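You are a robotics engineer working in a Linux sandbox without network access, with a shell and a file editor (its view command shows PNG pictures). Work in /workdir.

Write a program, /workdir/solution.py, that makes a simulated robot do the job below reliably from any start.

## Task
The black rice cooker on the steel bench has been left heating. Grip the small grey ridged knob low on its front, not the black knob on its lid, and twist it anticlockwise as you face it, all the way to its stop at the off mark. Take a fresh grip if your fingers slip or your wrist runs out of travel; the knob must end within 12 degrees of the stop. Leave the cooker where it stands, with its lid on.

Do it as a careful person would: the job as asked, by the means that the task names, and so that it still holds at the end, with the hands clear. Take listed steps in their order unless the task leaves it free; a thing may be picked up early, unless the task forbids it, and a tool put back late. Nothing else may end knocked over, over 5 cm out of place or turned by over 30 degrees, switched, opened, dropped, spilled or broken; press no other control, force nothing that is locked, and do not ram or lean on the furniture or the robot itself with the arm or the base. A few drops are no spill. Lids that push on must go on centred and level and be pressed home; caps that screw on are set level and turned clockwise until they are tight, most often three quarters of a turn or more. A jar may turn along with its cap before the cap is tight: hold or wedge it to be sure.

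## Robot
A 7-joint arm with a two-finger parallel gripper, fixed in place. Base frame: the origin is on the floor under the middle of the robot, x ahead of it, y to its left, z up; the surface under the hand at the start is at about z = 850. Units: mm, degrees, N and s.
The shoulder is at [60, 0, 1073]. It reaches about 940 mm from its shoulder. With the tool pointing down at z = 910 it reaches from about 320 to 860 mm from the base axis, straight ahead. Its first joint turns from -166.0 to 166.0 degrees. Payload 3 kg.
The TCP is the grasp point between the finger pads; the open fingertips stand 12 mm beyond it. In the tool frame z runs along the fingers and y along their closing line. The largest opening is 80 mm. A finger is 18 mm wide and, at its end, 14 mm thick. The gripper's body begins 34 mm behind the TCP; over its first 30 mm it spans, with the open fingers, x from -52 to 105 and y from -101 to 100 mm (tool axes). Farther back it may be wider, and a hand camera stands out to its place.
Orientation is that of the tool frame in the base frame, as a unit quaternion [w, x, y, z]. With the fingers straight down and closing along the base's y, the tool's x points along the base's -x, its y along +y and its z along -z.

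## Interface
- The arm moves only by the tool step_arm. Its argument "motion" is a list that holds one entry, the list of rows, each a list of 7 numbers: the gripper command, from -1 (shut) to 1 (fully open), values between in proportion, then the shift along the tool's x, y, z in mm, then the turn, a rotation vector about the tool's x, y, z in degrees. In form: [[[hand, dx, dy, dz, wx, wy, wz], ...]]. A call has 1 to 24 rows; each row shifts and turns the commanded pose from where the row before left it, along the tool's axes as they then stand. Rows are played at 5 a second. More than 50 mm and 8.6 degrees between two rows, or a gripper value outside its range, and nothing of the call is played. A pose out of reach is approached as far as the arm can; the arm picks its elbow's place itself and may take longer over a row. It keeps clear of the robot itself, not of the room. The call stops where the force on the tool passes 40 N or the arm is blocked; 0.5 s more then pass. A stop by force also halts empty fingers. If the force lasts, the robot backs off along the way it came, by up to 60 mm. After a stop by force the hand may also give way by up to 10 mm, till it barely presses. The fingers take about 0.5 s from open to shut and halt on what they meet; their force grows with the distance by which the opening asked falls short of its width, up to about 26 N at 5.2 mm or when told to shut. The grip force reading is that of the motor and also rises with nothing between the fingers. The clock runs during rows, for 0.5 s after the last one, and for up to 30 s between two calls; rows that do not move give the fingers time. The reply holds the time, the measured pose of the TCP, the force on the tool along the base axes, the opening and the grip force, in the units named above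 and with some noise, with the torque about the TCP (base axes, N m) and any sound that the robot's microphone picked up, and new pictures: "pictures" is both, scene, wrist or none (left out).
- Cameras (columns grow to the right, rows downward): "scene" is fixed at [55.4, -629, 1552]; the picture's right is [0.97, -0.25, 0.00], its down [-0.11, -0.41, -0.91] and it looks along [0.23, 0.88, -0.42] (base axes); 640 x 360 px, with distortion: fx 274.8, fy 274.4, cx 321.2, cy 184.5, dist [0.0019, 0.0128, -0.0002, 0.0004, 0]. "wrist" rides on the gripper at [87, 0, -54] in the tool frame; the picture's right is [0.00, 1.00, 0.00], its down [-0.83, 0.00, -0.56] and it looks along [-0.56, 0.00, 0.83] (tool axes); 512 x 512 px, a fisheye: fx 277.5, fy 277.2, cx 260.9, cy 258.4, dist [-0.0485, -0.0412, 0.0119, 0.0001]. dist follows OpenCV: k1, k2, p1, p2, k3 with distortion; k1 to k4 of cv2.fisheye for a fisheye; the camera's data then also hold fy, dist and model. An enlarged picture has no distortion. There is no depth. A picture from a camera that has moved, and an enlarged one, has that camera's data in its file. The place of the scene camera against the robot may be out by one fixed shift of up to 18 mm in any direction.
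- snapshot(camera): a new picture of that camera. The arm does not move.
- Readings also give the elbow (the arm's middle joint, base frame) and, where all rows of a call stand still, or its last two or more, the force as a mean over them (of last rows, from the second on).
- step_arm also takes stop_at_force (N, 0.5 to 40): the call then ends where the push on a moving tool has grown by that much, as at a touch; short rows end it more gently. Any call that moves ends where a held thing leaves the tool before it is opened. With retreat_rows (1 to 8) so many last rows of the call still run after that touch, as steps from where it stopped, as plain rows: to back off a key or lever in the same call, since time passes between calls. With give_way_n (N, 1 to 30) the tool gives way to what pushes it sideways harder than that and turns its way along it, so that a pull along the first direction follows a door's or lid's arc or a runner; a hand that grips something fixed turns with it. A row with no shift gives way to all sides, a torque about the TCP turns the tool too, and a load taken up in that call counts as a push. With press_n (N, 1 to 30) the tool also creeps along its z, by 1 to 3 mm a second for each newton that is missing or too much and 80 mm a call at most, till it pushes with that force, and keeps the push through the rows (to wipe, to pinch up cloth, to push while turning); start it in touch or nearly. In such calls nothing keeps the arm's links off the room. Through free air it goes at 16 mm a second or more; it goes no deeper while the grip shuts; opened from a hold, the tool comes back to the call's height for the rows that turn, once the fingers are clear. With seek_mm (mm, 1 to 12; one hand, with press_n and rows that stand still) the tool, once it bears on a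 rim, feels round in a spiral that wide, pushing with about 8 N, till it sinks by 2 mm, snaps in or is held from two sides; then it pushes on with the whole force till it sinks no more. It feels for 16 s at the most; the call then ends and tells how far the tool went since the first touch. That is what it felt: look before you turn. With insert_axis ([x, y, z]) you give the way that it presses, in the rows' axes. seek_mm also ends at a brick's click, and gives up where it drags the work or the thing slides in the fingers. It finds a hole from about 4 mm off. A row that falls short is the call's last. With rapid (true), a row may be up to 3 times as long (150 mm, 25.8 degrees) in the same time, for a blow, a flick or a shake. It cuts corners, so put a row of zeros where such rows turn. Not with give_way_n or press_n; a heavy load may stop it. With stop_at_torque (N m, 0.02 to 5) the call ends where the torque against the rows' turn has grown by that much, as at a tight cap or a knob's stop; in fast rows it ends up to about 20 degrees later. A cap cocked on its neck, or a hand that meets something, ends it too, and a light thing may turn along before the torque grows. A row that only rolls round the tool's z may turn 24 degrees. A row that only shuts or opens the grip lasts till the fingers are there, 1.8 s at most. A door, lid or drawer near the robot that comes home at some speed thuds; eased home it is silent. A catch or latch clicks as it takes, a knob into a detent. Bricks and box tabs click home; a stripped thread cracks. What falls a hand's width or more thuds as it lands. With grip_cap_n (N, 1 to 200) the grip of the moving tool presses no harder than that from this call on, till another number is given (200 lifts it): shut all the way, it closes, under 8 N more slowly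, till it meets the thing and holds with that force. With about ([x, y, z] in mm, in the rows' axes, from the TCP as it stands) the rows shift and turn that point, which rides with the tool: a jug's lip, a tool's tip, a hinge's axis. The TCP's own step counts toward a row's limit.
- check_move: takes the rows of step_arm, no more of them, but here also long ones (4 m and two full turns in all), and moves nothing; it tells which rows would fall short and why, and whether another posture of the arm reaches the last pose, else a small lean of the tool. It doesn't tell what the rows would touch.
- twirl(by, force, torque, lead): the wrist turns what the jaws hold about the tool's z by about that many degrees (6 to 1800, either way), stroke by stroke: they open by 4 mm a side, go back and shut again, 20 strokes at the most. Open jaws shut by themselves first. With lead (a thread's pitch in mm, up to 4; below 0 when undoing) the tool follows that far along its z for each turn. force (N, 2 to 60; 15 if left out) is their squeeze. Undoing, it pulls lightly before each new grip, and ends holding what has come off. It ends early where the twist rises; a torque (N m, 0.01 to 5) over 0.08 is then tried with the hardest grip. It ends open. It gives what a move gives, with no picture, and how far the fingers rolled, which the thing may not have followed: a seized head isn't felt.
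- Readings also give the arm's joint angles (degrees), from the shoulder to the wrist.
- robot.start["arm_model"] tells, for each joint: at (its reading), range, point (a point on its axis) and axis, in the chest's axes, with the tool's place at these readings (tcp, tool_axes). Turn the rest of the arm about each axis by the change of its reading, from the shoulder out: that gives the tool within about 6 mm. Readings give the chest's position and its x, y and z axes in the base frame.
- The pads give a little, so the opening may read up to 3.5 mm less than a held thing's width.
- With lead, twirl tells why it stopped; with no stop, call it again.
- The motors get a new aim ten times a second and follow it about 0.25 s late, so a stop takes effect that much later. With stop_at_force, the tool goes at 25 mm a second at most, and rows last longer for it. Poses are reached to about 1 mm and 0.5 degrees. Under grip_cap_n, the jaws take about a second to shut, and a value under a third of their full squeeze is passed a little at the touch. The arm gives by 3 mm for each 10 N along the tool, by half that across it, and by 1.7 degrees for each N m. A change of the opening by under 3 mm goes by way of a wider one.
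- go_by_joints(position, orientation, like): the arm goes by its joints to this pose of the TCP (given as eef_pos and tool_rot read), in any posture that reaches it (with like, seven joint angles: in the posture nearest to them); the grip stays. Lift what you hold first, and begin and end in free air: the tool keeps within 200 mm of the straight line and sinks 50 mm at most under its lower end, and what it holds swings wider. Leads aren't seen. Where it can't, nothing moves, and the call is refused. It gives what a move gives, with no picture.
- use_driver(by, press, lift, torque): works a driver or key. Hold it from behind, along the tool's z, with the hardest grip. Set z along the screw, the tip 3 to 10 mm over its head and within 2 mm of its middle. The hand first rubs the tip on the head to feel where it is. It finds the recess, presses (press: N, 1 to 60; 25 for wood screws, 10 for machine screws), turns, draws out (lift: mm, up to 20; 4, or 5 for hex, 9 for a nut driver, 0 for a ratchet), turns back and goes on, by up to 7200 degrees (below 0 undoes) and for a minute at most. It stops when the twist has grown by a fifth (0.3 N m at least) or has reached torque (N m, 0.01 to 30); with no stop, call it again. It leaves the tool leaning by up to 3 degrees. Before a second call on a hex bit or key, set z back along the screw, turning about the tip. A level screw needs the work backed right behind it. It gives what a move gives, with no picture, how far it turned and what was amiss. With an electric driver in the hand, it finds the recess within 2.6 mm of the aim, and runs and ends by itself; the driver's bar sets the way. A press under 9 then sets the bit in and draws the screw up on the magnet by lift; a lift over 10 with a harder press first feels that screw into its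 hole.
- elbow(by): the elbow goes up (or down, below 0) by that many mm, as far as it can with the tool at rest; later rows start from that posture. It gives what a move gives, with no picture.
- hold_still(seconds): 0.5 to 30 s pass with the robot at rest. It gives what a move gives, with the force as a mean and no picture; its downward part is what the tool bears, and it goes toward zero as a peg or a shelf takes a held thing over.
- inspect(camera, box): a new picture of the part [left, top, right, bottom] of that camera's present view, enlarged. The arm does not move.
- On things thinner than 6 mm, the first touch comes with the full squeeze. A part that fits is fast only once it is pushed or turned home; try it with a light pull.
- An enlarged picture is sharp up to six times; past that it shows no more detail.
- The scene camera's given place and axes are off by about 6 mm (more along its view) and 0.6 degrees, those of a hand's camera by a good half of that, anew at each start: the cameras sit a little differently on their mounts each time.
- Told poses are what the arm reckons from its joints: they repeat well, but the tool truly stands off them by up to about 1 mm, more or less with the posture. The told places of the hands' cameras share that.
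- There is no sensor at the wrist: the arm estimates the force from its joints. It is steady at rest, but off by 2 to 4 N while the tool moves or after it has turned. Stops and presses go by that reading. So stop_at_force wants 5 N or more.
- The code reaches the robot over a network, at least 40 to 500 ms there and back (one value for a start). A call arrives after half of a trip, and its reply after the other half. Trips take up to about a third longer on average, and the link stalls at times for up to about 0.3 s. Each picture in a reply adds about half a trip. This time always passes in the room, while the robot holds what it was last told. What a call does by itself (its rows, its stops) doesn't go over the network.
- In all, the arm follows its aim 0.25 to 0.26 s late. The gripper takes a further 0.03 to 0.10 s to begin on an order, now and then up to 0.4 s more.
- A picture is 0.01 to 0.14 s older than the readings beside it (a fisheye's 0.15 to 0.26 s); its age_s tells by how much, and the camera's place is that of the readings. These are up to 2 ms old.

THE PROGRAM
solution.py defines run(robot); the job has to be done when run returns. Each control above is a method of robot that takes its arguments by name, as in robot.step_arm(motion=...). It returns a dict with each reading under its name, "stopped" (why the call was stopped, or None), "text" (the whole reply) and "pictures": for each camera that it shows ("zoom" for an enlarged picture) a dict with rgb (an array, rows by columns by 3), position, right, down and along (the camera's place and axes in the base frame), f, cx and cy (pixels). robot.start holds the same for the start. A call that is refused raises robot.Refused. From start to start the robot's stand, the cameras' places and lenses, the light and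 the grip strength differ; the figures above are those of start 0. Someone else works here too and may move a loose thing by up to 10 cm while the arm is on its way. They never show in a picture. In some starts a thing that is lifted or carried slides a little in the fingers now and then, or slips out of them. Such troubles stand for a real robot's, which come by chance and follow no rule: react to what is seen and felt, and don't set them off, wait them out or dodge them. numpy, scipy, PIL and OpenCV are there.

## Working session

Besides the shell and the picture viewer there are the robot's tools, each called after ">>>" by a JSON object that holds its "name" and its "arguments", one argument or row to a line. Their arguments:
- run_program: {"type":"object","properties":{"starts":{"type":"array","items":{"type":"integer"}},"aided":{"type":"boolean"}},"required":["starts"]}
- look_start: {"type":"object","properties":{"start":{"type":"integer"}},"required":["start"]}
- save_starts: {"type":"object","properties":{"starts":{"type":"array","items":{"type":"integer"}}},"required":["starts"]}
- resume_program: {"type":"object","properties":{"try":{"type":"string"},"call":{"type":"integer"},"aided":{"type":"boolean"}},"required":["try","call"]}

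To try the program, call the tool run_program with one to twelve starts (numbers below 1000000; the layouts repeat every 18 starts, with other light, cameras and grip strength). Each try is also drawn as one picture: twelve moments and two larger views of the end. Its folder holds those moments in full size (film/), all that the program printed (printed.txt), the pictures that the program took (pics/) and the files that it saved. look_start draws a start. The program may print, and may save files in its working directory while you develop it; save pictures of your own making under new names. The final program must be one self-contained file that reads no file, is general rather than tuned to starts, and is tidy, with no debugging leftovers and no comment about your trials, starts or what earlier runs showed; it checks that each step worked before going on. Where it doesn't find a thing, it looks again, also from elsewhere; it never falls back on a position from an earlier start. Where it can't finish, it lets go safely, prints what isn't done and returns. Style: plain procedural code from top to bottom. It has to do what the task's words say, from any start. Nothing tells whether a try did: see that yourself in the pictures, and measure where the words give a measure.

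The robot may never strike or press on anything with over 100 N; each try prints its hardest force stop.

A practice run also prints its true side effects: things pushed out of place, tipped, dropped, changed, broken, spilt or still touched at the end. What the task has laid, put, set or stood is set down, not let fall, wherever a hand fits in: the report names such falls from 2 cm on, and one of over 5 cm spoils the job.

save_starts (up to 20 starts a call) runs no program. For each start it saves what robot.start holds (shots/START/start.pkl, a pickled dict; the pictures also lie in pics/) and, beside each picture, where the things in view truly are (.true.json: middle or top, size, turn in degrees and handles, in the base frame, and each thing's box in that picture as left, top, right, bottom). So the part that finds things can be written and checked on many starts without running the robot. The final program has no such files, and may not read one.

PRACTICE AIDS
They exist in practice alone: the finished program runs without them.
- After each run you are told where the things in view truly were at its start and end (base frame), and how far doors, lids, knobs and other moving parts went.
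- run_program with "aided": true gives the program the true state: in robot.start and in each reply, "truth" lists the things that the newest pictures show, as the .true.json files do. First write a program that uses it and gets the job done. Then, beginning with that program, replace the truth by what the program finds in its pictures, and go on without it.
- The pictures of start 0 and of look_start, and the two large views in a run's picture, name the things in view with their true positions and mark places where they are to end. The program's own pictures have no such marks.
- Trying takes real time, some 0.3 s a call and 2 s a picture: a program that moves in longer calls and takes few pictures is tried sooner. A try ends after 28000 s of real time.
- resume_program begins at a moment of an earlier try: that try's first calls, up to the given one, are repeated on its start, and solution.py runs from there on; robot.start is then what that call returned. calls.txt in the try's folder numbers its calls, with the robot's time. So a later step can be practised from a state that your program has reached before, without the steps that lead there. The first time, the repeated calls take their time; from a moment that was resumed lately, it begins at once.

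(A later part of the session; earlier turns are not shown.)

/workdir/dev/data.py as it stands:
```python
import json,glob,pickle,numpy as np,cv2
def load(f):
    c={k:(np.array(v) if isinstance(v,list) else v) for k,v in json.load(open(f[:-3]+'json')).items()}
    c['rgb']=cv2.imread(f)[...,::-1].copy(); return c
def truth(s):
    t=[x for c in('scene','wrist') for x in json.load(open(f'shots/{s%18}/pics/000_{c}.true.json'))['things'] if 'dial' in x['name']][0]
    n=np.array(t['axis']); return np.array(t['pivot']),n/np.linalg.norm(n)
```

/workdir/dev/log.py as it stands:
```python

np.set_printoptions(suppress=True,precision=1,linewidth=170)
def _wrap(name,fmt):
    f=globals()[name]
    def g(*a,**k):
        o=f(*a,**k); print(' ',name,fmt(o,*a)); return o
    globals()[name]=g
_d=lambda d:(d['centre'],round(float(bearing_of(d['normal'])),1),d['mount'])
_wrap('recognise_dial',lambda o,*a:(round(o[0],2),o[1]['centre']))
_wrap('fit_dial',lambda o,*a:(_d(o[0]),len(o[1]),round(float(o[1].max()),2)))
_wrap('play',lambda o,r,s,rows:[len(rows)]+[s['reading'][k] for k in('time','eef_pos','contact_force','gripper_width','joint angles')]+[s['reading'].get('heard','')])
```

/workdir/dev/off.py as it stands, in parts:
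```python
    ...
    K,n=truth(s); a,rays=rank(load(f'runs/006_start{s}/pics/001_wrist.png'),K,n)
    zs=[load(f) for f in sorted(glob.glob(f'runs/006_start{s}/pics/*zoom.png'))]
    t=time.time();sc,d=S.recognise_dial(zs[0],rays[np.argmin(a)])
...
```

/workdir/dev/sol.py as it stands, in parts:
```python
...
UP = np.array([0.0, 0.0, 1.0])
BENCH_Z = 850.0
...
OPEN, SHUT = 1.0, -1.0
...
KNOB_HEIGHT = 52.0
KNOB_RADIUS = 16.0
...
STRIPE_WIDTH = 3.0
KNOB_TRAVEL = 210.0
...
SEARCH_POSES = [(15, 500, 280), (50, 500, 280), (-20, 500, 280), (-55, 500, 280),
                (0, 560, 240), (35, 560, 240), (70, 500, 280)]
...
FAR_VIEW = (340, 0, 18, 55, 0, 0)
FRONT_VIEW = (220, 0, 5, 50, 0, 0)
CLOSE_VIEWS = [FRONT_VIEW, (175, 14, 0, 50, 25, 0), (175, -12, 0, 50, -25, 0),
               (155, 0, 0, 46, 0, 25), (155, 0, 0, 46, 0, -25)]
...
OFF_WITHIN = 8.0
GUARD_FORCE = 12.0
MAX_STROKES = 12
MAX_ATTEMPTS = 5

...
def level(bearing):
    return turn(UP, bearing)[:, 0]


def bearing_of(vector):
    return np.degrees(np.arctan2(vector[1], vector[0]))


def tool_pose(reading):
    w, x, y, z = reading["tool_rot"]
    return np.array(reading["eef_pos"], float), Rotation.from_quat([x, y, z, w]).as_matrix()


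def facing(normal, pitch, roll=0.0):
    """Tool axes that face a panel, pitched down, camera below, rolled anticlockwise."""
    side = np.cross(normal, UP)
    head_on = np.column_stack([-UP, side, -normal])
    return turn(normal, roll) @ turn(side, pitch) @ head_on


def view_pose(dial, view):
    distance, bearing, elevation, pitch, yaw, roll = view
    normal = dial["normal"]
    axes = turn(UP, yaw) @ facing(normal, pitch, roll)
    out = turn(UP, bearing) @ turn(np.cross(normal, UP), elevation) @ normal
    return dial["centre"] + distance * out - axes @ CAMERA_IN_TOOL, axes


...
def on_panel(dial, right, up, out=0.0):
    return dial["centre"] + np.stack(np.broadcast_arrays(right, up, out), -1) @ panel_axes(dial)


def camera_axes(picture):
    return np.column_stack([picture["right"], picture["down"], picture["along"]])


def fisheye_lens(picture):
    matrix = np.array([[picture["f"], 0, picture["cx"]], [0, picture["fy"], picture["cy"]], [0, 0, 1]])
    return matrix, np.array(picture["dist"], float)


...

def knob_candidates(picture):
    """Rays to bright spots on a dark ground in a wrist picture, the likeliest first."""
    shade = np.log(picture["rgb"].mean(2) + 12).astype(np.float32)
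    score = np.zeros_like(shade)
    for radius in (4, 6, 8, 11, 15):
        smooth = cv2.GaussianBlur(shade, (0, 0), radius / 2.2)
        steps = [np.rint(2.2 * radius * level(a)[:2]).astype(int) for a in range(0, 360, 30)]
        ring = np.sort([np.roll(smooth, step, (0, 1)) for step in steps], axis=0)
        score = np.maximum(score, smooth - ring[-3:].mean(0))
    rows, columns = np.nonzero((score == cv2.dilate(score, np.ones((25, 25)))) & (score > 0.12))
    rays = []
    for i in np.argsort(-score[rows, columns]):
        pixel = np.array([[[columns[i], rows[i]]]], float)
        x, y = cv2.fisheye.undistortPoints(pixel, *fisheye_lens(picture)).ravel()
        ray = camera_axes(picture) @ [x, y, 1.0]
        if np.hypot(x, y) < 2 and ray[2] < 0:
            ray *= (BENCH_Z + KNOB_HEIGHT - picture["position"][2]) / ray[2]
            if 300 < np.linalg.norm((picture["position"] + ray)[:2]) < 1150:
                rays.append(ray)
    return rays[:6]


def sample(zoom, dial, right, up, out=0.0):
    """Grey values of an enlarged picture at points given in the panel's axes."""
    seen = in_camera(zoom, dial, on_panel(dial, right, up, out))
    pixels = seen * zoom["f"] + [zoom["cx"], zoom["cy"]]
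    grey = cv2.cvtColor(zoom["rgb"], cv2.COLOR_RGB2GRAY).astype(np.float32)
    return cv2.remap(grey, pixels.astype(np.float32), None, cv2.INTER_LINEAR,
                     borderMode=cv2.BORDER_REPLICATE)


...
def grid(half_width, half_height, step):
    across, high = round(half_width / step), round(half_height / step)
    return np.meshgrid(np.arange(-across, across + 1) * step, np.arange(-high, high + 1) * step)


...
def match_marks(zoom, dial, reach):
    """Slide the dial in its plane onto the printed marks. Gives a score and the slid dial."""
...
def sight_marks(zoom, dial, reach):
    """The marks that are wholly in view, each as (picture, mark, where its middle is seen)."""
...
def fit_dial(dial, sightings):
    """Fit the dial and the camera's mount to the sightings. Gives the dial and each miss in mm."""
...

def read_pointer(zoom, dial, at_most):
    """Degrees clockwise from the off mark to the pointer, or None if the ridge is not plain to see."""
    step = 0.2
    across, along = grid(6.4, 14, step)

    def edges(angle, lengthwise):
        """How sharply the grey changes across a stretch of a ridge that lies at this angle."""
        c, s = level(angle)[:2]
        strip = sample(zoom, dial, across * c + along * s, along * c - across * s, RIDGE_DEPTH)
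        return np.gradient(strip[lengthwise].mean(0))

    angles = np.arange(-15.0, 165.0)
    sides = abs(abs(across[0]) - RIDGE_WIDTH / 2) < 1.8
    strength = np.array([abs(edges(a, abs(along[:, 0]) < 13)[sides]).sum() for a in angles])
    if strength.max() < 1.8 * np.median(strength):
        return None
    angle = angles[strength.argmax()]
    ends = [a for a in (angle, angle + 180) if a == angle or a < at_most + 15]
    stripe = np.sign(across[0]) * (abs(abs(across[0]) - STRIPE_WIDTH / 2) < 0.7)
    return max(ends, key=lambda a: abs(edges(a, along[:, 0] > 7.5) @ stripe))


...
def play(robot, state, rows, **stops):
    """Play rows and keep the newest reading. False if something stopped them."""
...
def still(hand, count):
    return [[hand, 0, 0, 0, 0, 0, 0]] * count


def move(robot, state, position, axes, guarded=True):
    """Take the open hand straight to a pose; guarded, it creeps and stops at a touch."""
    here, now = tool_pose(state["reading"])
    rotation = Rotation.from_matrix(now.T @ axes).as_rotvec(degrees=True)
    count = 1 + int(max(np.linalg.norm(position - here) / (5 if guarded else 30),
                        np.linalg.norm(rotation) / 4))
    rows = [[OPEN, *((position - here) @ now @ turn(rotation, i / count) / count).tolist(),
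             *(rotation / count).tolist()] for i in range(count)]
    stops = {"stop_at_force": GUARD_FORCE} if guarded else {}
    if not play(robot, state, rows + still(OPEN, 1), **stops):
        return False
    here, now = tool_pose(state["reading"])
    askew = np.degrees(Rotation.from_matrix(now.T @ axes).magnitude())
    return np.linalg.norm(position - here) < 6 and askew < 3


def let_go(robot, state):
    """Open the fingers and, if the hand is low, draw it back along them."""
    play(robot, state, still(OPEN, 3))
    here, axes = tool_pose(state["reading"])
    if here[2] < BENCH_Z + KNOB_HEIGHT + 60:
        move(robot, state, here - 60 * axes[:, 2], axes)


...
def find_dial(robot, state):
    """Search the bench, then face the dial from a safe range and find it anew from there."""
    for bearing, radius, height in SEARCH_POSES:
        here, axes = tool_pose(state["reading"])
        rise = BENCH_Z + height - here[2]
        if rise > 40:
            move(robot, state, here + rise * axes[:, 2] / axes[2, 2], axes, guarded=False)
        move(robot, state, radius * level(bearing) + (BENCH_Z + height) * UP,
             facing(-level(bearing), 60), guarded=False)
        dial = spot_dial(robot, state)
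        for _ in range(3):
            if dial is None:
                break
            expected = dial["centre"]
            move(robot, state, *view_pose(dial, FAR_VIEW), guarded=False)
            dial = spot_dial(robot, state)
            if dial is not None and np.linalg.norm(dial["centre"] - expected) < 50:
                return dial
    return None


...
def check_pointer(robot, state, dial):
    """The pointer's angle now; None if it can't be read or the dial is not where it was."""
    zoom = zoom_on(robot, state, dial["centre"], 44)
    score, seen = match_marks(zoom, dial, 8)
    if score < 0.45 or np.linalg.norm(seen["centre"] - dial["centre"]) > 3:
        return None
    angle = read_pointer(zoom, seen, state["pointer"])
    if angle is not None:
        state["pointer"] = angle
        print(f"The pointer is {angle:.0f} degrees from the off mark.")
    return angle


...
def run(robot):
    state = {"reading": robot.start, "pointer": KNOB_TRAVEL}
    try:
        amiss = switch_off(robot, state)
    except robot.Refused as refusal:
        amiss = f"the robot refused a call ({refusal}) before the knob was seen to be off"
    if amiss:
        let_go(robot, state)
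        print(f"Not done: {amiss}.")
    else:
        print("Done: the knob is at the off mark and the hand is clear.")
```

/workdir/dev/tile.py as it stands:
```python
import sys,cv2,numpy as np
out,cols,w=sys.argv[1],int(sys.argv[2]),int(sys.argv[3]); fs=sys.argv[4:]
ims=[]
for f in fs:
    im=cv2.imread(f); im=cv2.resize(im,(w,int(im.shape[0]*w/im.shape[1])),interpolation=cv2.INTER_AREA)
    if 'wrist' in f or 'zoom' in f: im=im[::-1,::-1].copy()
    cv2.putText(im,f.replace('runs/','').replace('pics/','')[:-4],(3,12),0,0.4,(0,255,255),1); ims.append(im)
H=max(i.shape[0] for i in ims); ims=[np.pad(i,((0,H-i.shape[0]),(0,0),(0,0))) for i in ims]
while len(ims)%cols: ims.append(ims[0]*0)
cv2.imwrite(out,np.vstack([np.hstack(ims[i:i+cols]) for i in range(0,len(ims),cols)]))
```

```bash
cd /workdir; for s in 13 8 5; do head -17 runs/007_start$s/printed.txt | cut -c1-150 | head -$([ $s = 13 ] && echo 17 || echo 9); echo; done; python - <<'E'
import pickle
for s in range(18): print(s,pickle.load(open(f'shots/{s}/start.pkl','rb'))['joint angles'])
E
python dev/tile.py dev/t.png 6 300 $(ls runs/007_start8/pics/*.png | grep -v 000_| head -15) runs/007_start13/film/0[258]*
```

```text
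  play [18, 4.3, [482.5, 129.4, 1130.5], [-1.4, 0.8, 0.7], 80.0, [52.3, -41.2, -33.7, 151.4, -39.8, 39.5, 30.6], '']
  recognise_dial (0.49, array([ 932.8, -145.5,  917.4]))
  recognise_dial (0.91, array([737. , 427.2, 907.4]))
  play [9, 10.7, [584.1, 268.2, 1018.7], [-0.9, 0.3, 0.1], 80.0, [122.2, -18.6, -98.2, 137.4, -18.1, 8.4, -10.8], '']
  recognise_dial (0.94, array([738.4, 426.2, 906. ]))
  play [28, 20.2, [650.0, 348.1, 939.9], [1.6, -0.5, 1.4], 80.0, [163.6, -37.0, -137.9, 112.7, -77.3, 5.4, 45.7], '']
  fit_dial ((array([740.4, 429.1, 904.4]), -135.5, array([-0. ,  0. , -0. ,  0. , -0.1, -0.2])), 4, 0.03)
  play [11, 23.9, [684.8, 374.5, 919.2], [-0.5, 0.0, -2.0], 80.0, [149.7, -68.3, -112.3, 101.7, -61.3, 25.8, -14.2], '']
  fit_dial ((array([743. , 431.2, 904.7]), -136.3, array([ 0.1,  0.8,  3.1, -0.1, -0.1, -0.1])), 8, 1.03)
  play [14, 28.4, [690.6, 373.0, 919.6], [0.3, -0.5, 2.0], 80.0, [160.8, -52.2, -122.8, 102.0, -101.3, 34.2, 76.9], '']
  fit_dial ((array([743. , 432. , 904.1]), -135.9, array([-0.4,  1. ,  3.5,  0.1,  0.2, -0. ])), 11, 1.01)
  play [11, 32.0, [696.7, 400.2, 923.2], [-1.7, -0.4, -0.9], 80.0, [159.1, -61.2, -115.5, 100.2, -120.7, 40.0, 50.6], '']
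  fit_dial ((array([743.4, 431.6, 901.7]), -135.9, array([-1. , -1.3,  4.3,  0.1,  0.2, -0.1])), 15, 1.08)
  play [14, 36.3, [711.1, 386.2, 921.7], [0.9, 1.2, -0.5], 80.0, [147.8, -86.1, -103.2, 95.7, -78.3, 27.4, 22.6], '']
  fit_dial ((array([743.7, 431.3, 901.7]), -135.9, array([-1.4, -1.7,  4.3, -0. ,  0.2, -0.1])), 19, 1.12)
The pointer is 140 degrees from the off mark.
  play [10, 40.5, [730.7, 418.9, 901.1], [1.1, -0.4, -0.6], 80.0, [155.3, -88.8, -104.0, 86.7, -77.5, 27.1, 20.7], '']

  play [3, 1.2, [452.4, -189.2, 1130.1], [0.2, -1.6, -0.5], 79.9, [-4.5, -23.0, -18.8, 132.5, -7.7, 69.7, -19.2], '']
  play [12, 4.2, [482.3, 129.3, 1129.9], [-0.2, 1.3, 0.6], 79.9, [12.1, -35.1, 5.2, 154.0, 3.8, 31.2, -0.5], '']
  recognise_dial (0.91, array([ 830.1, -116.1,  898.5]))
  play [12, 9.0, [610.1, -121.2, 1009.7], [1.0, 1.4, 0.6], 79.9, [27.1, -0.7, -35.3, 140.6, 44.5, 7.5, -52.2], '']
  recognise_dial (0.56, array([ 833.9, -148.4,  906.4]))
  recognise_dial (0.93, array([ 830.3, -120.5,  900.9]))
  play [27, 18.3, [712.2, -111.8, 933.9], [-0.8, 0.3, 0.4], 79.9, [20.0, 26.7, -24.3, 115.3, 90.3, 6.9, -81.7], '']
  fit_dial ((array([ 836.7, -121.7,  899.8]), 179.7, array([ 0. , -0. , -0.1, -0. , -0. , -0.1])), 4, 0.03)
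  play [12, 21.5, [759.0, -121.0, 914.8], [-1.4, -0.6, 0.4], 79.9, [10.3, 33.2, -23.5, 105.2, 81.1, 31.4, -98.7], '']

  play [10, 2.8, [482.8, 129.1, 1130.0], [-0.9, 1.1, 0.3], 80.1, [15.2, -35.0, 2.0, 154.0, 0.3, 30.9, 2.0], '']
  recognise_dial (0.92, array([754.7, 499. , 896.1]))
  play [11, 8.8, [591.4, 349.9, 1005.7], [-1.5, -0.2, -1.1], 80.1, [29.7, 10.4, 5.9, 128.8, 23.7, 7.0, -29.8], '']
  recognise_dial (0.55, array([776. , 486.6, 903.2]))
  recognise_dial (0.95, array([748. , 499.3, 900.7]))
  play [26, 21.4, [667.0, 414.3, 934.9], [-0.2, 0.2, -0.7], 80.1, [22.2, 33.1, 16.2, 109.0, 27.3, -0.2, -40.9], '']
  fit_dial ((array([749.8, 503.1, 900.2]), -135.5, array([-0. , -0. , -0. ,  0. ,  0.1,  0.3])), 4, 0.05)
  play [11, 25.3, [693.4, 448.1, 915.3], [0.1, -0.3, 0.5], 80.1, [8.8, 44.7, 30.8, 94.8, 22.3, 14.9, -64.1], '']
  fit_dial ((array([742.4, 502.2, 902. ]), -135.7, array([ 3.8, -1.3, -5.9, -0.3,  0.3,  0.2])), 8, 0.07)

0 [37.3, -14.1, 1.6, 131.6, 0.4, 62.5, 38.7]
1 [74.1, -31.4, 1.3, 154.2, 0.8, 57.3, 74.7]
2 [47.8, -25.0, 1.2, 134.8, 0.6, 70.2, 48.7]
3 [-0.1, -11.7, -0.3, 124.1, -0.1, 67.6, -0.4]
4 [21.0, -10.5, -35.0, 129.5, -7.0, 59.3, -10.0]
5 [10.4, -37.5, 1.8, 145.7, 1.1, 71.8, 11.5]
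6 [26.3, -12.4, 0.1, 133.6, 0.0, 58.8, 26.5]
7 [-5.5, -32.0, -1.8, 143.8, -1.1, 68.2, -6.8]
8 [-4.5, -21.3, -19.6, 137.5, -7.8, 63.0, -19.3]
9 [40.8, -13.9, 1.8, 133.1, 0.5, 60.8, 42.1]
10 [-5.8, -13.8, -6.5, 129.0, -1.7, 64.8, -11.3]
11 [78.0, -32.9, 0.7, 142.1, 0.5, 70.8, 78.5]
12 [44.2, -11.7, 0.5, 121.2, 0.3, 70.6, 44.7]
13 [77.9, -13.3, 1.9, 124.2, 0.5, 69.2, 79.6]
14 [78.5, -15.2, 0.1, 136.7, 0.0, 58.5, 78.5]
15 [9.5, -25.9, 1.7, 134.7, 0.8, 71.1, 10.7]
16 [81.8, -3.6, 2.4, 118.9, 0.2, 64.6, 84.0]
17 [78.0, -4.3, 0.4, 119.1, 0.0, 65.2, 78.3]
```

View /workdir/dev/t.png

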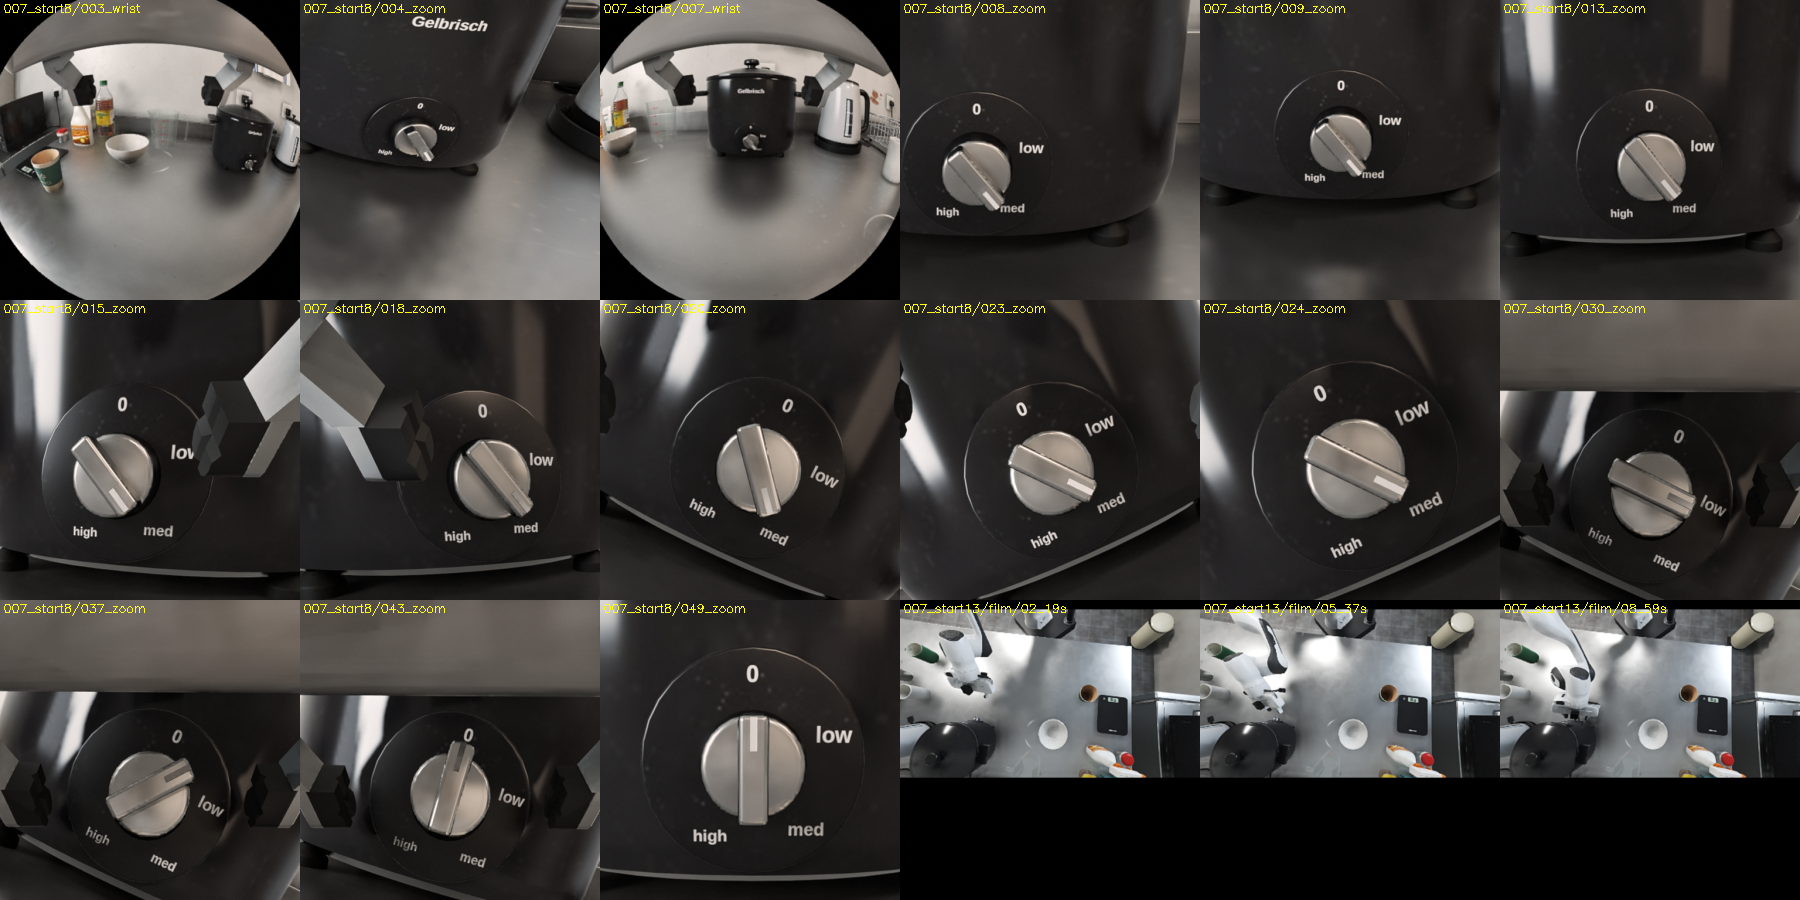

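```bash
cd /workdir; python - <<'E'
s=open('dev/sol.py').read()
def rep(a,b):
    global s
    assert s.count(a)==1,a
    s=s.replace(a,b)
rep("(175, 14, 0, 50, 25, 0), (175, -12, 0, 50, -25, 0)","(175, 18, 0, 48, 22, 0), (175, -13, 0, 48, -24, 0)")
a=s.index('def knob_candidates'); b=s.index('def sample(')
s=s[:a]+'''def knob_candidates(picture):
    """Rays to knob-sized bright spots on a dark ground in a wrist picture, the likeliest first."""
    shade = np.log(picture["rgb"].mean(2) + 12).astype(np.float32)
    pixels = np.dstack(np.indices(shade.shape, float)[::-1])
    plane = cv2.fisheye.undistortPoints(pixels.reshape(1, -1, 2), *fisheye_lens(picture)).reshape(pixels.shape)
    rays = np.dstack([plane, np.ones(shade.shape)]) @ camera_axes(picture).T
    rays *= (BENCH_Z + KNOB_HEIGHT - picture["position"][2]) / np.minimum(rays[..., 2:], -1e-3)
    from_base = np.linalg.norm((picture["position"] + rays)[..., :2], axis=2)
    possible = (np.linalg.norm(plane, axis=2) < 2) & (from_base > 300) & (from_base < 1150)
    expected = picture["f"] * KNOB_RADIUS / np.linalg.norm(rays, axis=2)

    score = np.zeros_like(shade)
    for radius in (4.5, 6, 8, 11, 15, 20):
        smooth = cv2.GaussianBlur(shade, (0, 0), radius / 2.2)
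        steps = [np.rint(2.2 * radius * level(a)[:2]).astype(int) for a in range(0, 360, 30)]
        ring = np.sort([np.roll(smooth, step, (0, 1)) for step in steps], axis=0)
        fits = possible & (abs(np.log(expected / radius)) < 0.25)
        score = np.maximum(score, fits * (smooth - ring[-4:].mean(0)))
    peaks = (score == cv2.dilate(score, np.ones((25, 25)))) & (score > 0.1)
    return rays[peaks][np.argsort(-score[peaks])[:6]]


'''+s[b:]
rep('''def let_go(''','''def travel(robot, state, position, axes):
    """Go through free air to a pose, arriving with the elbow up and the arm facing it."""
    if np.linalg.norm(position - tool_pose(state["reading"])[0]) < 1:
        return
    try:
        state["reading"] = robot.go_by_joints(
            position=position.tolist(), orientation=np.roll(Rotation.from_matrix(axes).as_quat(), 1).tolist(),
            like=[float(bearing_of(position)), 0, 0, 135, 0, 20, 0])
        play(robot, state, still(OPEN, 1))
    except robot.Refused:
        move(robot, state, position, axes)


def let_go(''')
rep('''    if np.linalg.norm(position - tool_pose(state["reading"])[0]) < 1:
        return
''','')
rep('''        rise = BENCH_Z + height - here[2]
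        if rise > 40:
            move(robot, state, here + rise * axes[:, 2] / axes[2, 2], axes, guarded=False)
        move(robot, state, radius * level(bearing) + (BENCH_Z + height) * UP,
             facing(-level(bearing), 60), guarded=False)
''','''        rise = BENCH_Z + FREE_HEIGHT - here[2]
        if rise > 0:
            move(robot, state, here + rise * axes[:, 2] / axes[2, 2], axes)
        travel(robot, state, radius * level(bearing) + (BENCH_Z + height) * UP, facing(-level(bearing), 60))
''')
rep("move(robot, state, *view_pose(dial, FAR_VIEW), guarded=False)","travel(robot, state, *view_pose(dial, FAR_VIEW))")
rep('''def move(robot, state, position, axes, guarded=True):
    """Take the open hand straight to a pose; guarded, it creeps and stops at a touch."""''','''def move(robot, state, position, axes):
    """Take the open hand slowly and straight to a pose, stopping at a touch. True if it arrived."""''')
rep('''    count = 1 + int(max(np.linalg.norm(position - here) / (5 if guarded else 30),
                        np.linalg.norm(rotation) / 4))''','''    count = 1 + int(max(np.linalg.norm(position - here) / 5, np.linalg.norm(rotation) / 4))''')
rep('''    stops = {"stop_at_force": GUARD_FORCE} if guarded else {}
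    if not play(robot, state, rows + still(OPEN, 1), **stops):''','''    if not play(robot, state, rows + still(OPEN, 1), stop_at_force=GUARD_FORCE):''')
rep("GUARD_FORCE = 12.0\n","GUARD_FORCE = 12.0\nFREE_HEIGHT = 150.0    # over the bench, for the long moves\n")
open('dev/sol.py','w').write(s)
E
cat dev/sol.py dev/log.py > solution.py
cat > dev/off2.py <<'E'
import sys,time,re; sys.path[:0]=['dev']
from data import *
import sol as S
def rank(c,K,n):
    rays=S.knob_candidates(c); d=K+n*12-c['position']; d/=np.linalg.norm(d)
    a=[np.degrees(np.arccos(r@d/np.linalg.norm(r))) for r in rays]
    return int(np.argmin(a)) if len(a) and min(a)<2.2 else None
print([rank(load(f'shots/{s}/pics/000_wrist.png'),*truth(s)) for s in range(18)])
t=time.time()
print([rank(load(f),*truth(int(re.search(r'start(\d+)',f)[1]))) for f in sorted(glob.glob('runs/00[67]*/pics/*wrist.png')) if '000_' not in f],time.time()-t)
E
python dev/off2.py
```

```text
[None, 0, 1, 0, 0, 0, None, 1, 0, 1, 2, 1, 4, None, 0, 1, None, None]
[0, 0, 0, 0, 0, 0, 0, 0, 0, 0, 0] 3.94203782081604
```

>>> {"name": "run_program", "arguments": {
  "starts": [13,16,4]
}}

```text
start 13: the program ran to its end; ended at 80 s after 39 calls; force stops 0; side effects: none; picture: runs/008_start13/film.png
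truly, at the start (base frame, mm): rice cooker heat dial middle [737.0, 426.0, 902.0], turned to 70.0 degrees (shut 210.0, open 0.0); used noodle cup middle [184.0, 693.0, 902.0], turned -45.0 degrees; kitchen scale tare button middle [105.0, 777.0, 869.0], slid to -0.0 (shut 0.0, open 2.0)
truly, at the end (base frame, mm): rice cooker heat dial middle [737.0, 425.0, 902.0], turned to 210.0 degrees (shut 210.0, open 0.0); rice cooker middle [829.0, 518.0, 945.0], turned -45.0 degrees; rice cooker lid middle [829.0, 518.0, 1065.0], turned -45.0 degrees; mug middle [940.0, 92.0, 897.0], turned -25.0 degrees; kettle switch middle [1012.0, 209.0, 888.0], turned to 0.0 degrees (shut 0.0, open 14.0); kettle base middle [1041.0, 317.0, 861.0], turned -45.0 degrees; rice cooker cord middle [955.0, 603.0, 910.0]; kettle middle [1063.0, 295.0, 964.0], turned -45.0 degrees; kettle lid middle [1044.0, 315.0, 1065.0], turned to -0.0 degrees (shut 0.0, open 82.0); measuring jug middle [654.0, 775.0, 922.0], turned -45.0 degrees; cereal bowl middle [460.0, 742.0, 884.0], turned -45.0 degrees; mug middle [783.0, -90.0, 897.0], turned -45.0 degrees
truly, parts that move: rice cooker heat dial turns from 210 (shut) to 0 (open) degrees: 70 at the start, 70 to 210 on the way, 210 at the end; kitchen scale tare button slides from 0 (shut) to 2 (open) mm: -0 at the start, -0 to -0 on the way, -0 at the end; kettle switch turns from 0 (shut) to 14 (open) degrees: 0 at the start, 0 to 0 on the way, 0 at the end; kettle lid turns from 0 (shut) to 82 (open) degrees: -0 at the start, -0 to -0 on the way, -0 at the end
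5, array([ 0.2,  0.8,  3.9, -0.5, -0.1,  0.1])), 11, 0.51)
  play [10, 31.5, [697.6, 399.0, 924.9], [-0.8, -1.2, -1.4], 80.0, [53.9, 40.6, -21.9, 108.3, 11.4, -13.7, -24.0], '']
  fit_dial ((array([744.3, 430.2, 900.8]), -135.9, array([-1.2, -3.2,  4.8, -0.5, -0.1,  0.1])), 15, 0.56)
  play [14, 35.8, [711.7, 385.3, 920.0], [0.2, 0.5, -2.3], 80.0, [-16.0, 53.6, 52.4, 102.8, 5.0, 6.1, -28.7], '']
  fit_dial ((array([743.8, 430.9, 901.3]), -135.0, array([-1.2, -1.8,  4.4, -0.2,  0.1, -0.1])), 19, 0.73)
The pointer is 140 degrees from the off mark.
  play [10, 40.0, [730.3, 418.3, 901.3], [0.2, 1.0, 0.9], 80.0, [-8.6, 58.2, 48.4, 93.5, 3.9, 8.2, -28.1], '']
  play [3, 41.9, [729.3, 418.9, 901.6], [-2.3, 0.1, 1.5], 32.8, [-8.6, 58.1, 48.4, 93.6, 4.0, 8.2, -28.1], '']
  play [13, 45.3, [730.2, 417.7, 901.7], [-5.2, 0.4, 2.3], 32.8, [50.2, 48.1, -20.7, 98.2, 4.0, -11.8, -17.1], '']
  play [2, 47.8, [730.0, 417.5, 902.1], [-0.2, -0.6, 2.2], 79.6, [50.5, 48.1, -21.1, 98.3, 4.2, -11.8, -17.0], '']
The pointer is 90 degrees from the off mark.
  play [14, 52.2, [731.3, 418.7, 900.4], [2.1, 1.2, -2.2], 79.6, [-8.7, 58.7, 48.6, 93.2, 2.9, 8.2, -26.8], '']
  play [3, 54.0, [730.3, 419.5, 900.7], [-0.7, 2.6, -2.6], 32.8, [-8.7, 58.6, 48.6, 93.3, 2.9, 8.1, -26.8], '']
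  play [13, 57.5, [731.0, 418.3, 900.7], [-4.5, 1.4, 2.3], 32.8, [50.2, 48.3, -21.0, 97.8, 2.7, -11.4, -15.5], 'click']
  play [2, 59.0, [731.6, 418.5, 900.5], [-0.2, -1.3, 2.8], 80.0, [50.2, 48.4, -21.1, 97.6, 2.9, -11.1, -15.3], '']
The pointer is 37 degrees from the off mark.
  play [14, 63.4, [731.3, 418.3, 901.7], [-0.8, 1.4, -1.8], 80.0, [-9.1, 58.6, 48.7, 93.4, 1.6, 8.1, -26.3], '']
  play [3, 65.2, [730.2, 418.6, 901.8], [-2.0, 3.0, -1.1], 32.2, [-9.0, 58.6, 48.8, 93.5, 1.6, 8.1, -26.3], '']
  play [11, 68.3, [730.5, 418.3, 901.1], [-2.4, 1.5, 1.0], 32.0, [33.4, 45.1, -2.1, 97.6, -2.0, -8.7, -16.3], 'click']
  play [2, 69.9, [730.9, 417.8, 901.2], [-2.0, -1.6, 1.7], 80.0, [34.7, 45.2, -3.6, 97.7, -1.6, -9.0, -16.1], '']
The pointer is -1 degrees from the off mark.
  play [3, 72.1, [730.9, 417.8, 901.3], [-2.1, -1.4, 1.3], 80.0, [34.7, 45.2, -3.5, 97.7, -1.6, -9.0, -16.1], '']
  play [14, 75.8, [693.1, 396.6, 943.0], [1.2, 0.2, -0.1], 80.0, [36.1, 34.5, -4.6, 110.1, -1.7, -10.7, -16.0], '']
  play [13, 79.2, [661.2, 347.7, 936.0], [0.0, 0.7, 0.3], 80.0, [1.3, 30.4, 28.6, 119.6, -4.8, -4.5, -18.4], '']
The pointer is 0 degrees from the off mark.
Done: the knob is at the off mark and the hand is clear.

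start 16: the program ran to its end; ended at 69 s after 39 calls; force stops 0; side effects: none; picture: runs/008_start16/film.png
truly, at the start (base frame, mm): rice cooker heat dial middle [702.0, 462.0, 902.0], turned to 70.0 degrees (shut 210.0, open 0.0); used noodle cup middle [148.0, 728.0, 902.0], turned -45.0 degrees; kitchen scale tare button middle [70.0, 812.0, 869.0], slid to -0.0 (shut 0.0, open 2.0); kitchen scale middle [92.0, 912.0, 859.0], turned -45.0 degrees
truly, at the end (base frame, mm): rice cooker heat dial middle [702.0, 461.0, 902.0], turned to 210.0 degrees (shut 210.0, open 0.0); rice cooker middle [794.0, 553.0, 945.0], turned -45.0 degrees; rice cooker lid middle [794.0, 554.0, 1065.0], turned -45.0 degrees; mug middle [905.0, 128.0, 897.0], turned -25.0 degrees; kettle switch middle [976.0, 245.0, 888.0], turned to 0.0 degrees (shut 0.0, open 14.0); kettle base middle [1005.0, 353.0, 861.0], turned -45.0 degrees; kettle middle [1028.0, 330.0, 964.0], turned -45.0 degrees; kettle lid middle [1008.0, 350.0, 1065.0], turned to -0.0 degrees (shut 0.0, open 82.0); measuring jug middle [618.0, 810.0, 922.0], turned -45.0 degrees; rice cooker plug middle [957.0, 647.0, 1080.0], turned -45.0 degrees; mug middle [748.0, -55.0, 897.0], turned -45.0 degrees; cereal bowl middle [424.0, 778.0, 884.0], turned -45.0 degrees
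truly, parts that move: rice cooker heat dial turns from 210 (shut) to 0 (open) degrees: 70 at the start, 70 to 210 on the way, 210 at the end; kitchen scale tare button slides from 0 (shut) to 2 (open) mm: -0 at the start, -0 to -0 on the way, -0 at the end; kettle switch turns from 0 (shut) to 14 (open) degrees: 0 at the start, 0 to 0 on the way, 0 at the end; kettle lid turns from 0 (shut) to 82 (open) degrees: -0 at the start, -0 to -0 on the way, -0 at the end
array([ 3.4,  1.2,  3.7, -0. , -0.8,  0.2])), 11, 0.15)
  play [10, 27.6, [662.0, 435.8, 922.4], [-0.4, 0.7, 2.9], 79.9, [62.5, 42.2, -20.9, 105.0, 48.2, -13.1, -53.3], '']
  fit_dial ((array([707.3, 467.9, 900.1]), -135.5, array([ 4.2, -1.5,  4.4, -0.1, -0.7,  0.2])), 15, 0.17)
  play [14, 31.3, [674.6, 423.2, 920.0], [1.0, 1.2, -2.3], 79.9, [1.7, 42.2, 39.4, 101.7, 54.2, 8.2, -62.0], '']
  fit_dial ((array([707.2, 468.1, 901.9]), -133.5, array([ 2.1,  0.2,  3.9, -0.1, -0.1,  0. ])), 19, 0.62)
The pointer is 140 degrees from the off mark.
  play [10, 34.8, [694.8, 454.2, 901.2], [1.5, -1.2, 1.8], 79.9, [7.9, 48.0, 34.6, 92.9, 49.4, 10.6, -58.1], '']
  play [3, 36.4, [693.8, 455.1, 901.9], [-3.2, -0.9, 2.0], 33.0, [8.0, 47.9, 34.6, 93.0, 49.3, 10.8, -57.9], '']
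  play [13, 39.7, [694.2, 454.6, 901.9], [-5.0, 3.4, -0.1], 32.9, [57.8, 48.5, -19.0, 96.8, 39.3, -11.2, -47.2], '']
  play [2, 41.5, [694.4, 454.5, 901.9], [-2.8, 1.2, 0.0], 79.9, [58.1, 48.6, -19.4, 96.8, 39.4, -11.2, -47.1], '']
The pointer is 89 degrees from the off mark.
  play [14, 45.3, [694.9, 454.1, 901.3], [3.1, -1.3, -2.0], 79.9, [5.9, 49.0, 36.8, 93.2, 45.5, 10.4, -55.8], '']
  play [3, 46.9, [693.4, 455.4, 901.3], [-0.1, 0.7, -0.7], 32.3, [6.2, 48.8, 36.6, 93.3, 45.6, 10.2, -55.3], '']
  play [13, 50.1, [694.6, 453.7, 901.2], [-3.7, 1.5, 1.9], 32.2, [56.0, 48.0, -17.4, 97.3, 36.3, -11.8, -45.3], 'click']
  play [2, 51.5, [694.9, 453.5, 901.2], [-2.0, 0.3, 1.2], 79.9, [56.2, 48.0, -17.7, 97.3, 36.2, -11.5, -45.4], '']
The pointer is 34 degrees from the off mark.
  play [14, 55.4, [694.6, 455.8, 902.1], [1.4, -0.2, -0.6], 79.9, [5.1, 49.5, 38.0, 93.6, 41.4, 9.4, -52.7], '']
  play [3, 57.0, [694.6, 455.6, 901.6], [1.2, -1.8, -0.3], 32.2, [5.1, 49.5, 38.0, 93.6, 41.3, 9.4, -52.7], '']
  play [10, 59.6, [694.9, 454.8, 901.3], [-0.8, -1.8, 0.6], 32.2, [39.3, 44.1, 0.9, 97.5, 31.8, -7.8, -44.5], 'click']
  play [2, 61.0, [694.6, 455.7, 901.9], [-1.0, 0.2, 0.8], 79.7, [39.7, 44.2, 0.6, 97.6, 31.7, -8.3, -44.6], '']
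The pointer is -2 degrees from the off mark.
  play [3, 62.6, [694.6, 455.7, 901.9], [-1.1, 0.0, 0.8], 79.7, [39.7, 44.2, 0.6, 97.6, 31.7, -8.3, -44.6], '']
  play [13, 65.8, [659.4, 431.7, 944.7], [-1.2, 1.9, -1.3], 79.7, [38.9, 33.4, 2.1, 109.6, 32.2, -9.9, -45.2], '']
  play [13, 69.0, [625.6, 382.7, 936.4], [1.9, 1.1, 0.7], 79.7, [13.2, 27.5, 26.2, 120.0, 33.7, -5.2, -48.4], '']
The pointer is 0 degrees from the off mark.
Done: the knob is at the off mark and the hand is clear.

start 4: the program ran to its end; ended at 70 s after 38 calls; force stops 0; side effects: none; picture: runs/008_start4/film.png
truly, at the start (base frame, mm): rice cooker heat dial middle [823.0, -120.0, 902.0], turned to 70.0 degrees (shut 210.0, open 0.0); mug middle [490.0, -518.0, 897.0], turned -90.0 degrees; rice cooker lid middle [953.0, -120.0, 1065.0], turned -90.0 degrees; rice cooker middle [953.0, -120.0, 945.0], turned -90.0 degrees; mug middle [730.0, -500.0, 897.0], turned -70.0 degrees
truly, at the end (base frame, mm): rice cooker heat dial middle [822.0, -120.0, 902.0], turned to 210.0 degrees (shut 210.0, open 0.0); rice cooker middle [952.0, -120.0, 945.0], turned -90.0 degrees; rice cooker lid middle [952.0, -120.0, 1065.0], turned -90.0 degrees; mug middle [730.0, -500.0, 897.0], turned -70.0 degrees; kettle switch middle [863.0, -467.0, 888.0], turned to 0.0 degrees (shut 0.0, open 14.0); kettle base middle [960.0, -412.0, 861.0], turned -90.0 degrees; rice cooker cord middle [1102.0, -149.0, 910.0]; kettle middle [960.0, -443.0, 964.0], turned -90.0 degrees; kettle lid middle [961.0, -415.0, 1065.0], turned to -0.0 degrees (shut 0.0, open 82.0); measuring jug middle [1010.0, 185.0, 922.0], turned -90.0 degrees; rice cooker plug middle [1134.0, -170.0, 1080.0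], turned -90.0 degrees; cereal bowl middle [850.0, 300.0, 884.0], turned -90.0 degrees
truly, parts that move: rice cooker heat dial turns from 210 (shut) to 0 (open) degrees: 70 at the start, 70 to 210 on the way, 210 at the end; kettle switch turns from 0 (shut) to 14 (open) degrees: 0 at the start, 0 to 0 on the way, 0 at the end; kettle lid turns from 0 (shut) to 82 (open) degrees: -0 at the start, -0 to -0 on the way, -0 at the end
, 0.38)
  play [10, 26.9, [777.3, -110.8, 924.6], [-0.5, -0.9, -0.9], 80.0, [19.9, 39.4, -25.2, 112.7, 28.0, -15.4, -33.1], '']
  fit_dial ((array([ 831.8, -120.8,  900.7]), 179.3, array([-3.6, -4.2,  1.5,  0. , -0.2,  0.4])), 15, 0.39)
  play [14, 30.8, [776.6, -128.9, 920.3], [0.1, 1.7, 0.3], 80.0, [-58.4, 49.0, 52.8, 111.1, 11.2, -1.2, -29.9], '']
  fit_dial ((array([ 832. , -120.8,  901.2]), 179.8, array([-4.1, -3.9,  1.2,  0. , -0.1,  0.3])), 19, 0.39)
The pointer is 140 degrees from the off mark.
  play [10, 34.3, [814.5, -121.0, 900.9], [0.5, -0.3, 0.5], 80.0, [-50.8, 53.8, 48.2, 101.7, 10.4, 1.0, -29.1], '']
  play [3, 35.8, [814.4, -118.7, 901.5], [-0.6, 3.2, 1.1], 33.0, [-50.7, 53.7, 48.2, 101.8, 10.4, 0.9, -29.0], '']
  play [13, 39.1, [813.9, -120.4, 901.8], [-2.5, 1.8, -0.8], 33.0, [16.4, 46.4, -25.5, 104.0, 17.0, -12.7, -22.7], '']
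  play [2, 41.4, [813.6, -120.5, 901.8], [0.8, -2.2, -2.1], 80.0, [16.8, 46.5, -25.9, 104.1, 17.3, -12.8, -22.6], '']
The pointer is 90 degrees from the off mark.
  play [14, 45.4, [815.4, -121.0, 900.8], [-1.3, 2.4, 2.1], 80.0, [-51.0, 54.2, 48.2, 101.5, 7.9, 0.9, -26.8], '']
  play [3, 46.9, [815.4, -119.2, 900.9], [-2.1, 4.9, 2.1], 32.6, [-51.1, 54.3, 48.4, 101.6, 7.8, 0.9, -27.0], '']
  play [13, 50.2, [815.4, -120.4, 901.2], [1.6, 2.5, -0.1], 32.6, [16.3, 46.4, -25.8, 103.9, 14.7, -12.2, -20.4], 'click']
  play [2, 51.4, [815.5, -121.1, 900.2], [0.8, -1.0, -0.1], 80.0, [16.3, 46.7, -25.8, 103.6, 15.0, -12.2, -20.0], '']
The pointer is 38 degrees from the off mark.
  play [14, 55.4, [814.2, -120.7, 901.5], [0.4, 0.6, 1.4], 80.0, [-51.8, 54.5, 48.7, 102.0, 5.0, 0.5, -24.9], '']
  play [3, 57.1, [814.4, -119.9, 901.7], [-0.4, 3.0, 1.5], 32.6, [-51.7, 54.5, 48.7, 102.0, 4.9, 0.5, -25.0], '']
  play [11, 60.0, [814.0, -120.1, 901.3], [-1.9, 3.1, -0.2], 32.3, [2.3, 42.4, -10.9, 104.3, 10.0, -11.7, -19.7], 'click']
  play [2, 61.4, [814.6, -120.9, 901.9], [-0.4, 0.0, 0.0], 80.0, [3.3, 42.6, -11.9, 104.2, 10.5, -11.8, -19.5], '']
The pointer is -2 degrees from the off mark.
  play [3, 63.1, [814.6, -120.8, 901.8], [-0.4, 0.1, 0.0], 80.0, [3.3, 42.6, -11.9, 104.2, 10.5, -11.8, -19.5], '']
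  play [13, 66.5, [772.5, -108.4, 942.4], [0.0, -0.6, -0.4], 80.0, [7.4, 32.3, -14.8, 115.9, 11.3, -13.0, -20.1], '']
  play [14, 69.9, [714.1, -120.6, 935.4], [-0.8, 0.1, -0.4], 80.0, [-34.4, 25.5, 24.4, 126.2, 2.0, -8.4, -17.7], '']
The pointer is 0 degrees from the off mark.
Done: the knob is at the off mark and the hand is clear.
```

```bash
cd /workdir; cat > dev/off3.py <<'E'
import sys,time,re; sys.path[:0]=['dev']
from data import *
import sol as S
np.set_printoptions(suppress=True,precision=2,linewidth=170)
def stats(z,d):
    sc,d2=S.match_marks(z,d,8)
    across,along=S.grid(6.4,14,.2)
    def edges(a,l):
        c,s=S.level(a)[:2]; return np.gradient(S.sample(z,d2,across*c+along*s,along*c-across*s,21)[l].mean(0))
    an=np.arange(-15.,165); sides=abs(abs(across[0])-4.3)<1.8
    st=np.array([abs(edges(a,abs(along[:,0])<13)[sides]).sum() for a in an]); a=an[st.argmax()]
    stripe=np.sign(across[0])*(abs(abs(across[0])-1.5)<.7)
    return '[%.2f %.1fmm %d° x%.1f %d/%d]'%(sc,np.linalg.norm(d2['centre']-d['centre']),a,st.max()/np.median(st),*[-edges(b,along[:,0]>7.5)@stripe for b in(a,a+180)])
for D in sorted(glob.glob(sys.argv[1])):
    K,n=truth(int(D.split('start')[1]))
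    zs=[load(f) for f in sorted(glob.glob(D+'/pics/*zoom.png'))][-10:]
    err=lambda d:(np.array([np.cross(S.UP,n),S.UP,n])@(d['centre']-K),round(float((S.bearing_of(d['normal'])-S.bearing_of(n)+180)%360-180),2))
    for last in (4,5):
        d=dict(centre=K,normal=n,mount=np.zeros(6));sg=[]
        for z in zs[:4]+[zs[last]]:
            sg+=S.sight_marks(z,d,12); d,m=S.fit_dial(d,sg)
        print(D[5:],err(d),[round(float(np.mean([x for x,s in zip(m,sg) if s[0] is z])),2) for z in zs[:4]+[zs[last]]],zs[last]['position'])
    print('    ',*[stats(z,d) for z in zs[5:]])
E
python dev/off3.py 'runs/00[78]*'
```

```text
007_start13 (array([ 0.29, -0.26,  2.18]), -0.95) [0.07, 0.39, 0.27, 0.1, 0.1] [633.5 322.6 901.1]
007_start13 (array([ 0.21, -0.24,  2.16]), -0.87) [0.07, 0.4, 0.25, 0.09, 0.1] [633.5 322.6 901.1]
     [0.97 0.0mm 140° x15.9 49/0] [0.95 0.0mm 91° x12.2 -8/-19] [0.96 0.0mm 40° x7.7 -22/-8] [0.94 0.5mm 0° x13.1 -27/-14] [0.96 0.7mm 0° x18.1 48/0]
007_start5 (array([-0.94, -0.51,  3.07]), 1.38) [0.11, 0.2, 0.36, 0.16, 0.13] [631.7 393.1 898.9]
007_start5 (array([-0.74, -0.58,  3.08]), 1.25) [0.1, 0.19, 0.32, 0.14, 0.12] [631.7 393.1 899. ]
     [0.97 0.0mm 140° x19.3 41/-1] [0.95 0.5mm 89° x16.3 -34/-4] [0.95 0.0mm 38° x9.2 -32/3] [0.95 0.7mm 0° x8.4 -36/-19] [0.96 1.0mm 0° x23.3 48/0]
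007_start8 (array([-0.63,  0.35,  2.28]), -0.51) [0.06, 0.49, 0.31, 0.1, 0.09] [ 675.1 -117.2  901.5]
007_start8 (array([-0.59, -0.06,  2.34]), -0.77) [0.06, 0.5, 0.33, 0.12, 0.11] [ 675.  -117.2  901.5]
     [0.97 0.0mm 140° x14.6 74/-1] [0.95 1.1mm 90° x14.3 -53/-5] [0.94 1.1mm 39° x8.3 -52/0] [0.92 1.0mm -1° x9.1 -59/-8] [0.97 1.1mm 0° x17.2 81/0]
008_start13 (array([ 0.64, -0.66,  2.38]), -0.02) [0.11, 0.62, 0.22, 0.11, 0.12] [634.3 321.9 899.7]
008_start13 (array([ 0.62, -0.72,  2.37]), -0.05) [0.11, 0.63, 0.21, 0.11, 0.13] [634.3 321.9 899.7]
     [0.97 0.0mm 140° x22.6 60/3] [0.96 0.5mm 90° x15.9 -33/-4] [0.96 0.5mm 37° x8.8 -12/3] [0.95 0.0mm -1° x9.1 -39/-5] [0.96 0.0mm 0° x18.2 46/1]
008_start16 (array([-0.69, -0.08,  1.92]), 1.49) [0.19, 0.32, 0.44, 0.16, 0.18] [597.1 360.  900.2]
008_start16 (array([-0.63,  0.23,  1.88]), 1.83) [0.2, 0.36, 0.52, 0.18, 0.19] [597.1 360.  900.2]
     [0.97 0.0mm 140° x26.0 46/-4] [0.95 0.5mm 89° x14.5 -54/-11] [0.96 0.0mm 33° x7.8 -22/-6] [0.94 0.7mm -2° x7.0 -41/-35] [0.96 0.0mm 0° x19.6 39/-4]
008_start4 (array([ 0.78, -0.83,  1.05]), -0.23) [0.12, 0.28, 0.37, 0.11, 0.13] [ 678.1 -119.1  900.3]
008_start4 (array([ 0.71, -0.34,  1.11]), 0.1) [0.12, 0.3, 0.42, 0.12, 0.12] [ 677.8 -118.9  900.3]
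     [0.96 0.0mm 140° x14.1 121/0] [0.94 0.5mm 90° x12.3 -46/-5] [0.93 0.0mm 38° x5.7 -32/-2] [0.89 0.5mm -1° x6.4 -54/-12] [0.95 0.5mm 0° x16.9 141/0]
```

```bash
cd /workdir; python - <<'E'
s=open('dev/sol.py').read()
def rep(a,b):
    global s
    assert s.count(a)==1,a
    s=s.replace(a,b)
rep("def read_pointer(zoom, dial, at_most):","def read_pointer(zoom, dial):")
rep('''    ends = [a for a in (angle, angle + 180) if a == angle or a < at_most + 15]
    stripe = np.sign(across[0]) * (abs(abs(across[0]) - STRIPE_WIDTH / 2) < 0.7)
    return max(ends, key=lambda a: abs(edges(a, along[:, 0] > 7.5) @ stripe))
''','''    stripe = -np.sign(across[0]) * (abs(abs(across[0]) - STRIPE_WIDTH / 2) < 0.7)
    this_end, other_end = (edges(a, along[:, 0] > 7.5) @ stripe for a in (angle, angle + 180))
    if angle + 180 < KNOB_TRAVEL + 15 and other_end > 3 * abs(this_end) + 12:
        return angle + 180
    return angle
''')
rep('''read_pointer(zoom, seen, state["pointer"])''','read_pointer(zoom, seen)')
rep('''        state["pointer"] = angle\n''','')
rep(''', "pointer": KNOB_TRAVEL}''','}')
open('dev/sol.py','w').write(s)
E
cat > dev/fault.py <<'E'

_run=run
def run(robot):
    G=globals(); x=round(robot.start['eef_pos'][0]); n={'k':0}
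    def after(name,edit):
        f=G[name]
        def g(*a):
            o=f(*a); n['k']+=1
            return edit(o) if n['k']==1 and o else o
        G[name]=g
    if x==404:
        print('FAULT coarse place off sideways, bad first search poses'); SEARCH_POSES[:0]=[SEARCH_POSES[3],SEARCH_POSES[6]]
        after('find_dial',lambda d:dict(d,centre=on_panel(d,70,0,20)))
    if x==524:
        print('FAULT 4 mm too far out, 2.5 sideways'); G['GRIP_STANDOFF']=22; after('measure_dial',lambda d:dict(d,centre=on_panel(d,2,0,0)))
    if x in(132,133):
        print('FAULT too deep once'); f=stroke
        def g(r,s,d,deg):
            n['k']+=1; G['GRIP_STANDOFF']=8 if n['k']==1 else 18
            return f(r,s,d,deg)
        G['stroke']=g
    if x==425:
        print('FAULT weak grip'); f=stroke
        def g(r,s,d,deg):
            n['k']+=1; r.step_arm(motion=[still(1,1)],grip_cap_n=1 if n['k']<=2 else 200)
            return f(r,s,d,deg)
        G['stroke']=g
    _run(robot)
    print(' '*2400)
E
cat dev/sol.py dev/log.py dev/fault.py > solution.py
```

```text
(no output)
```

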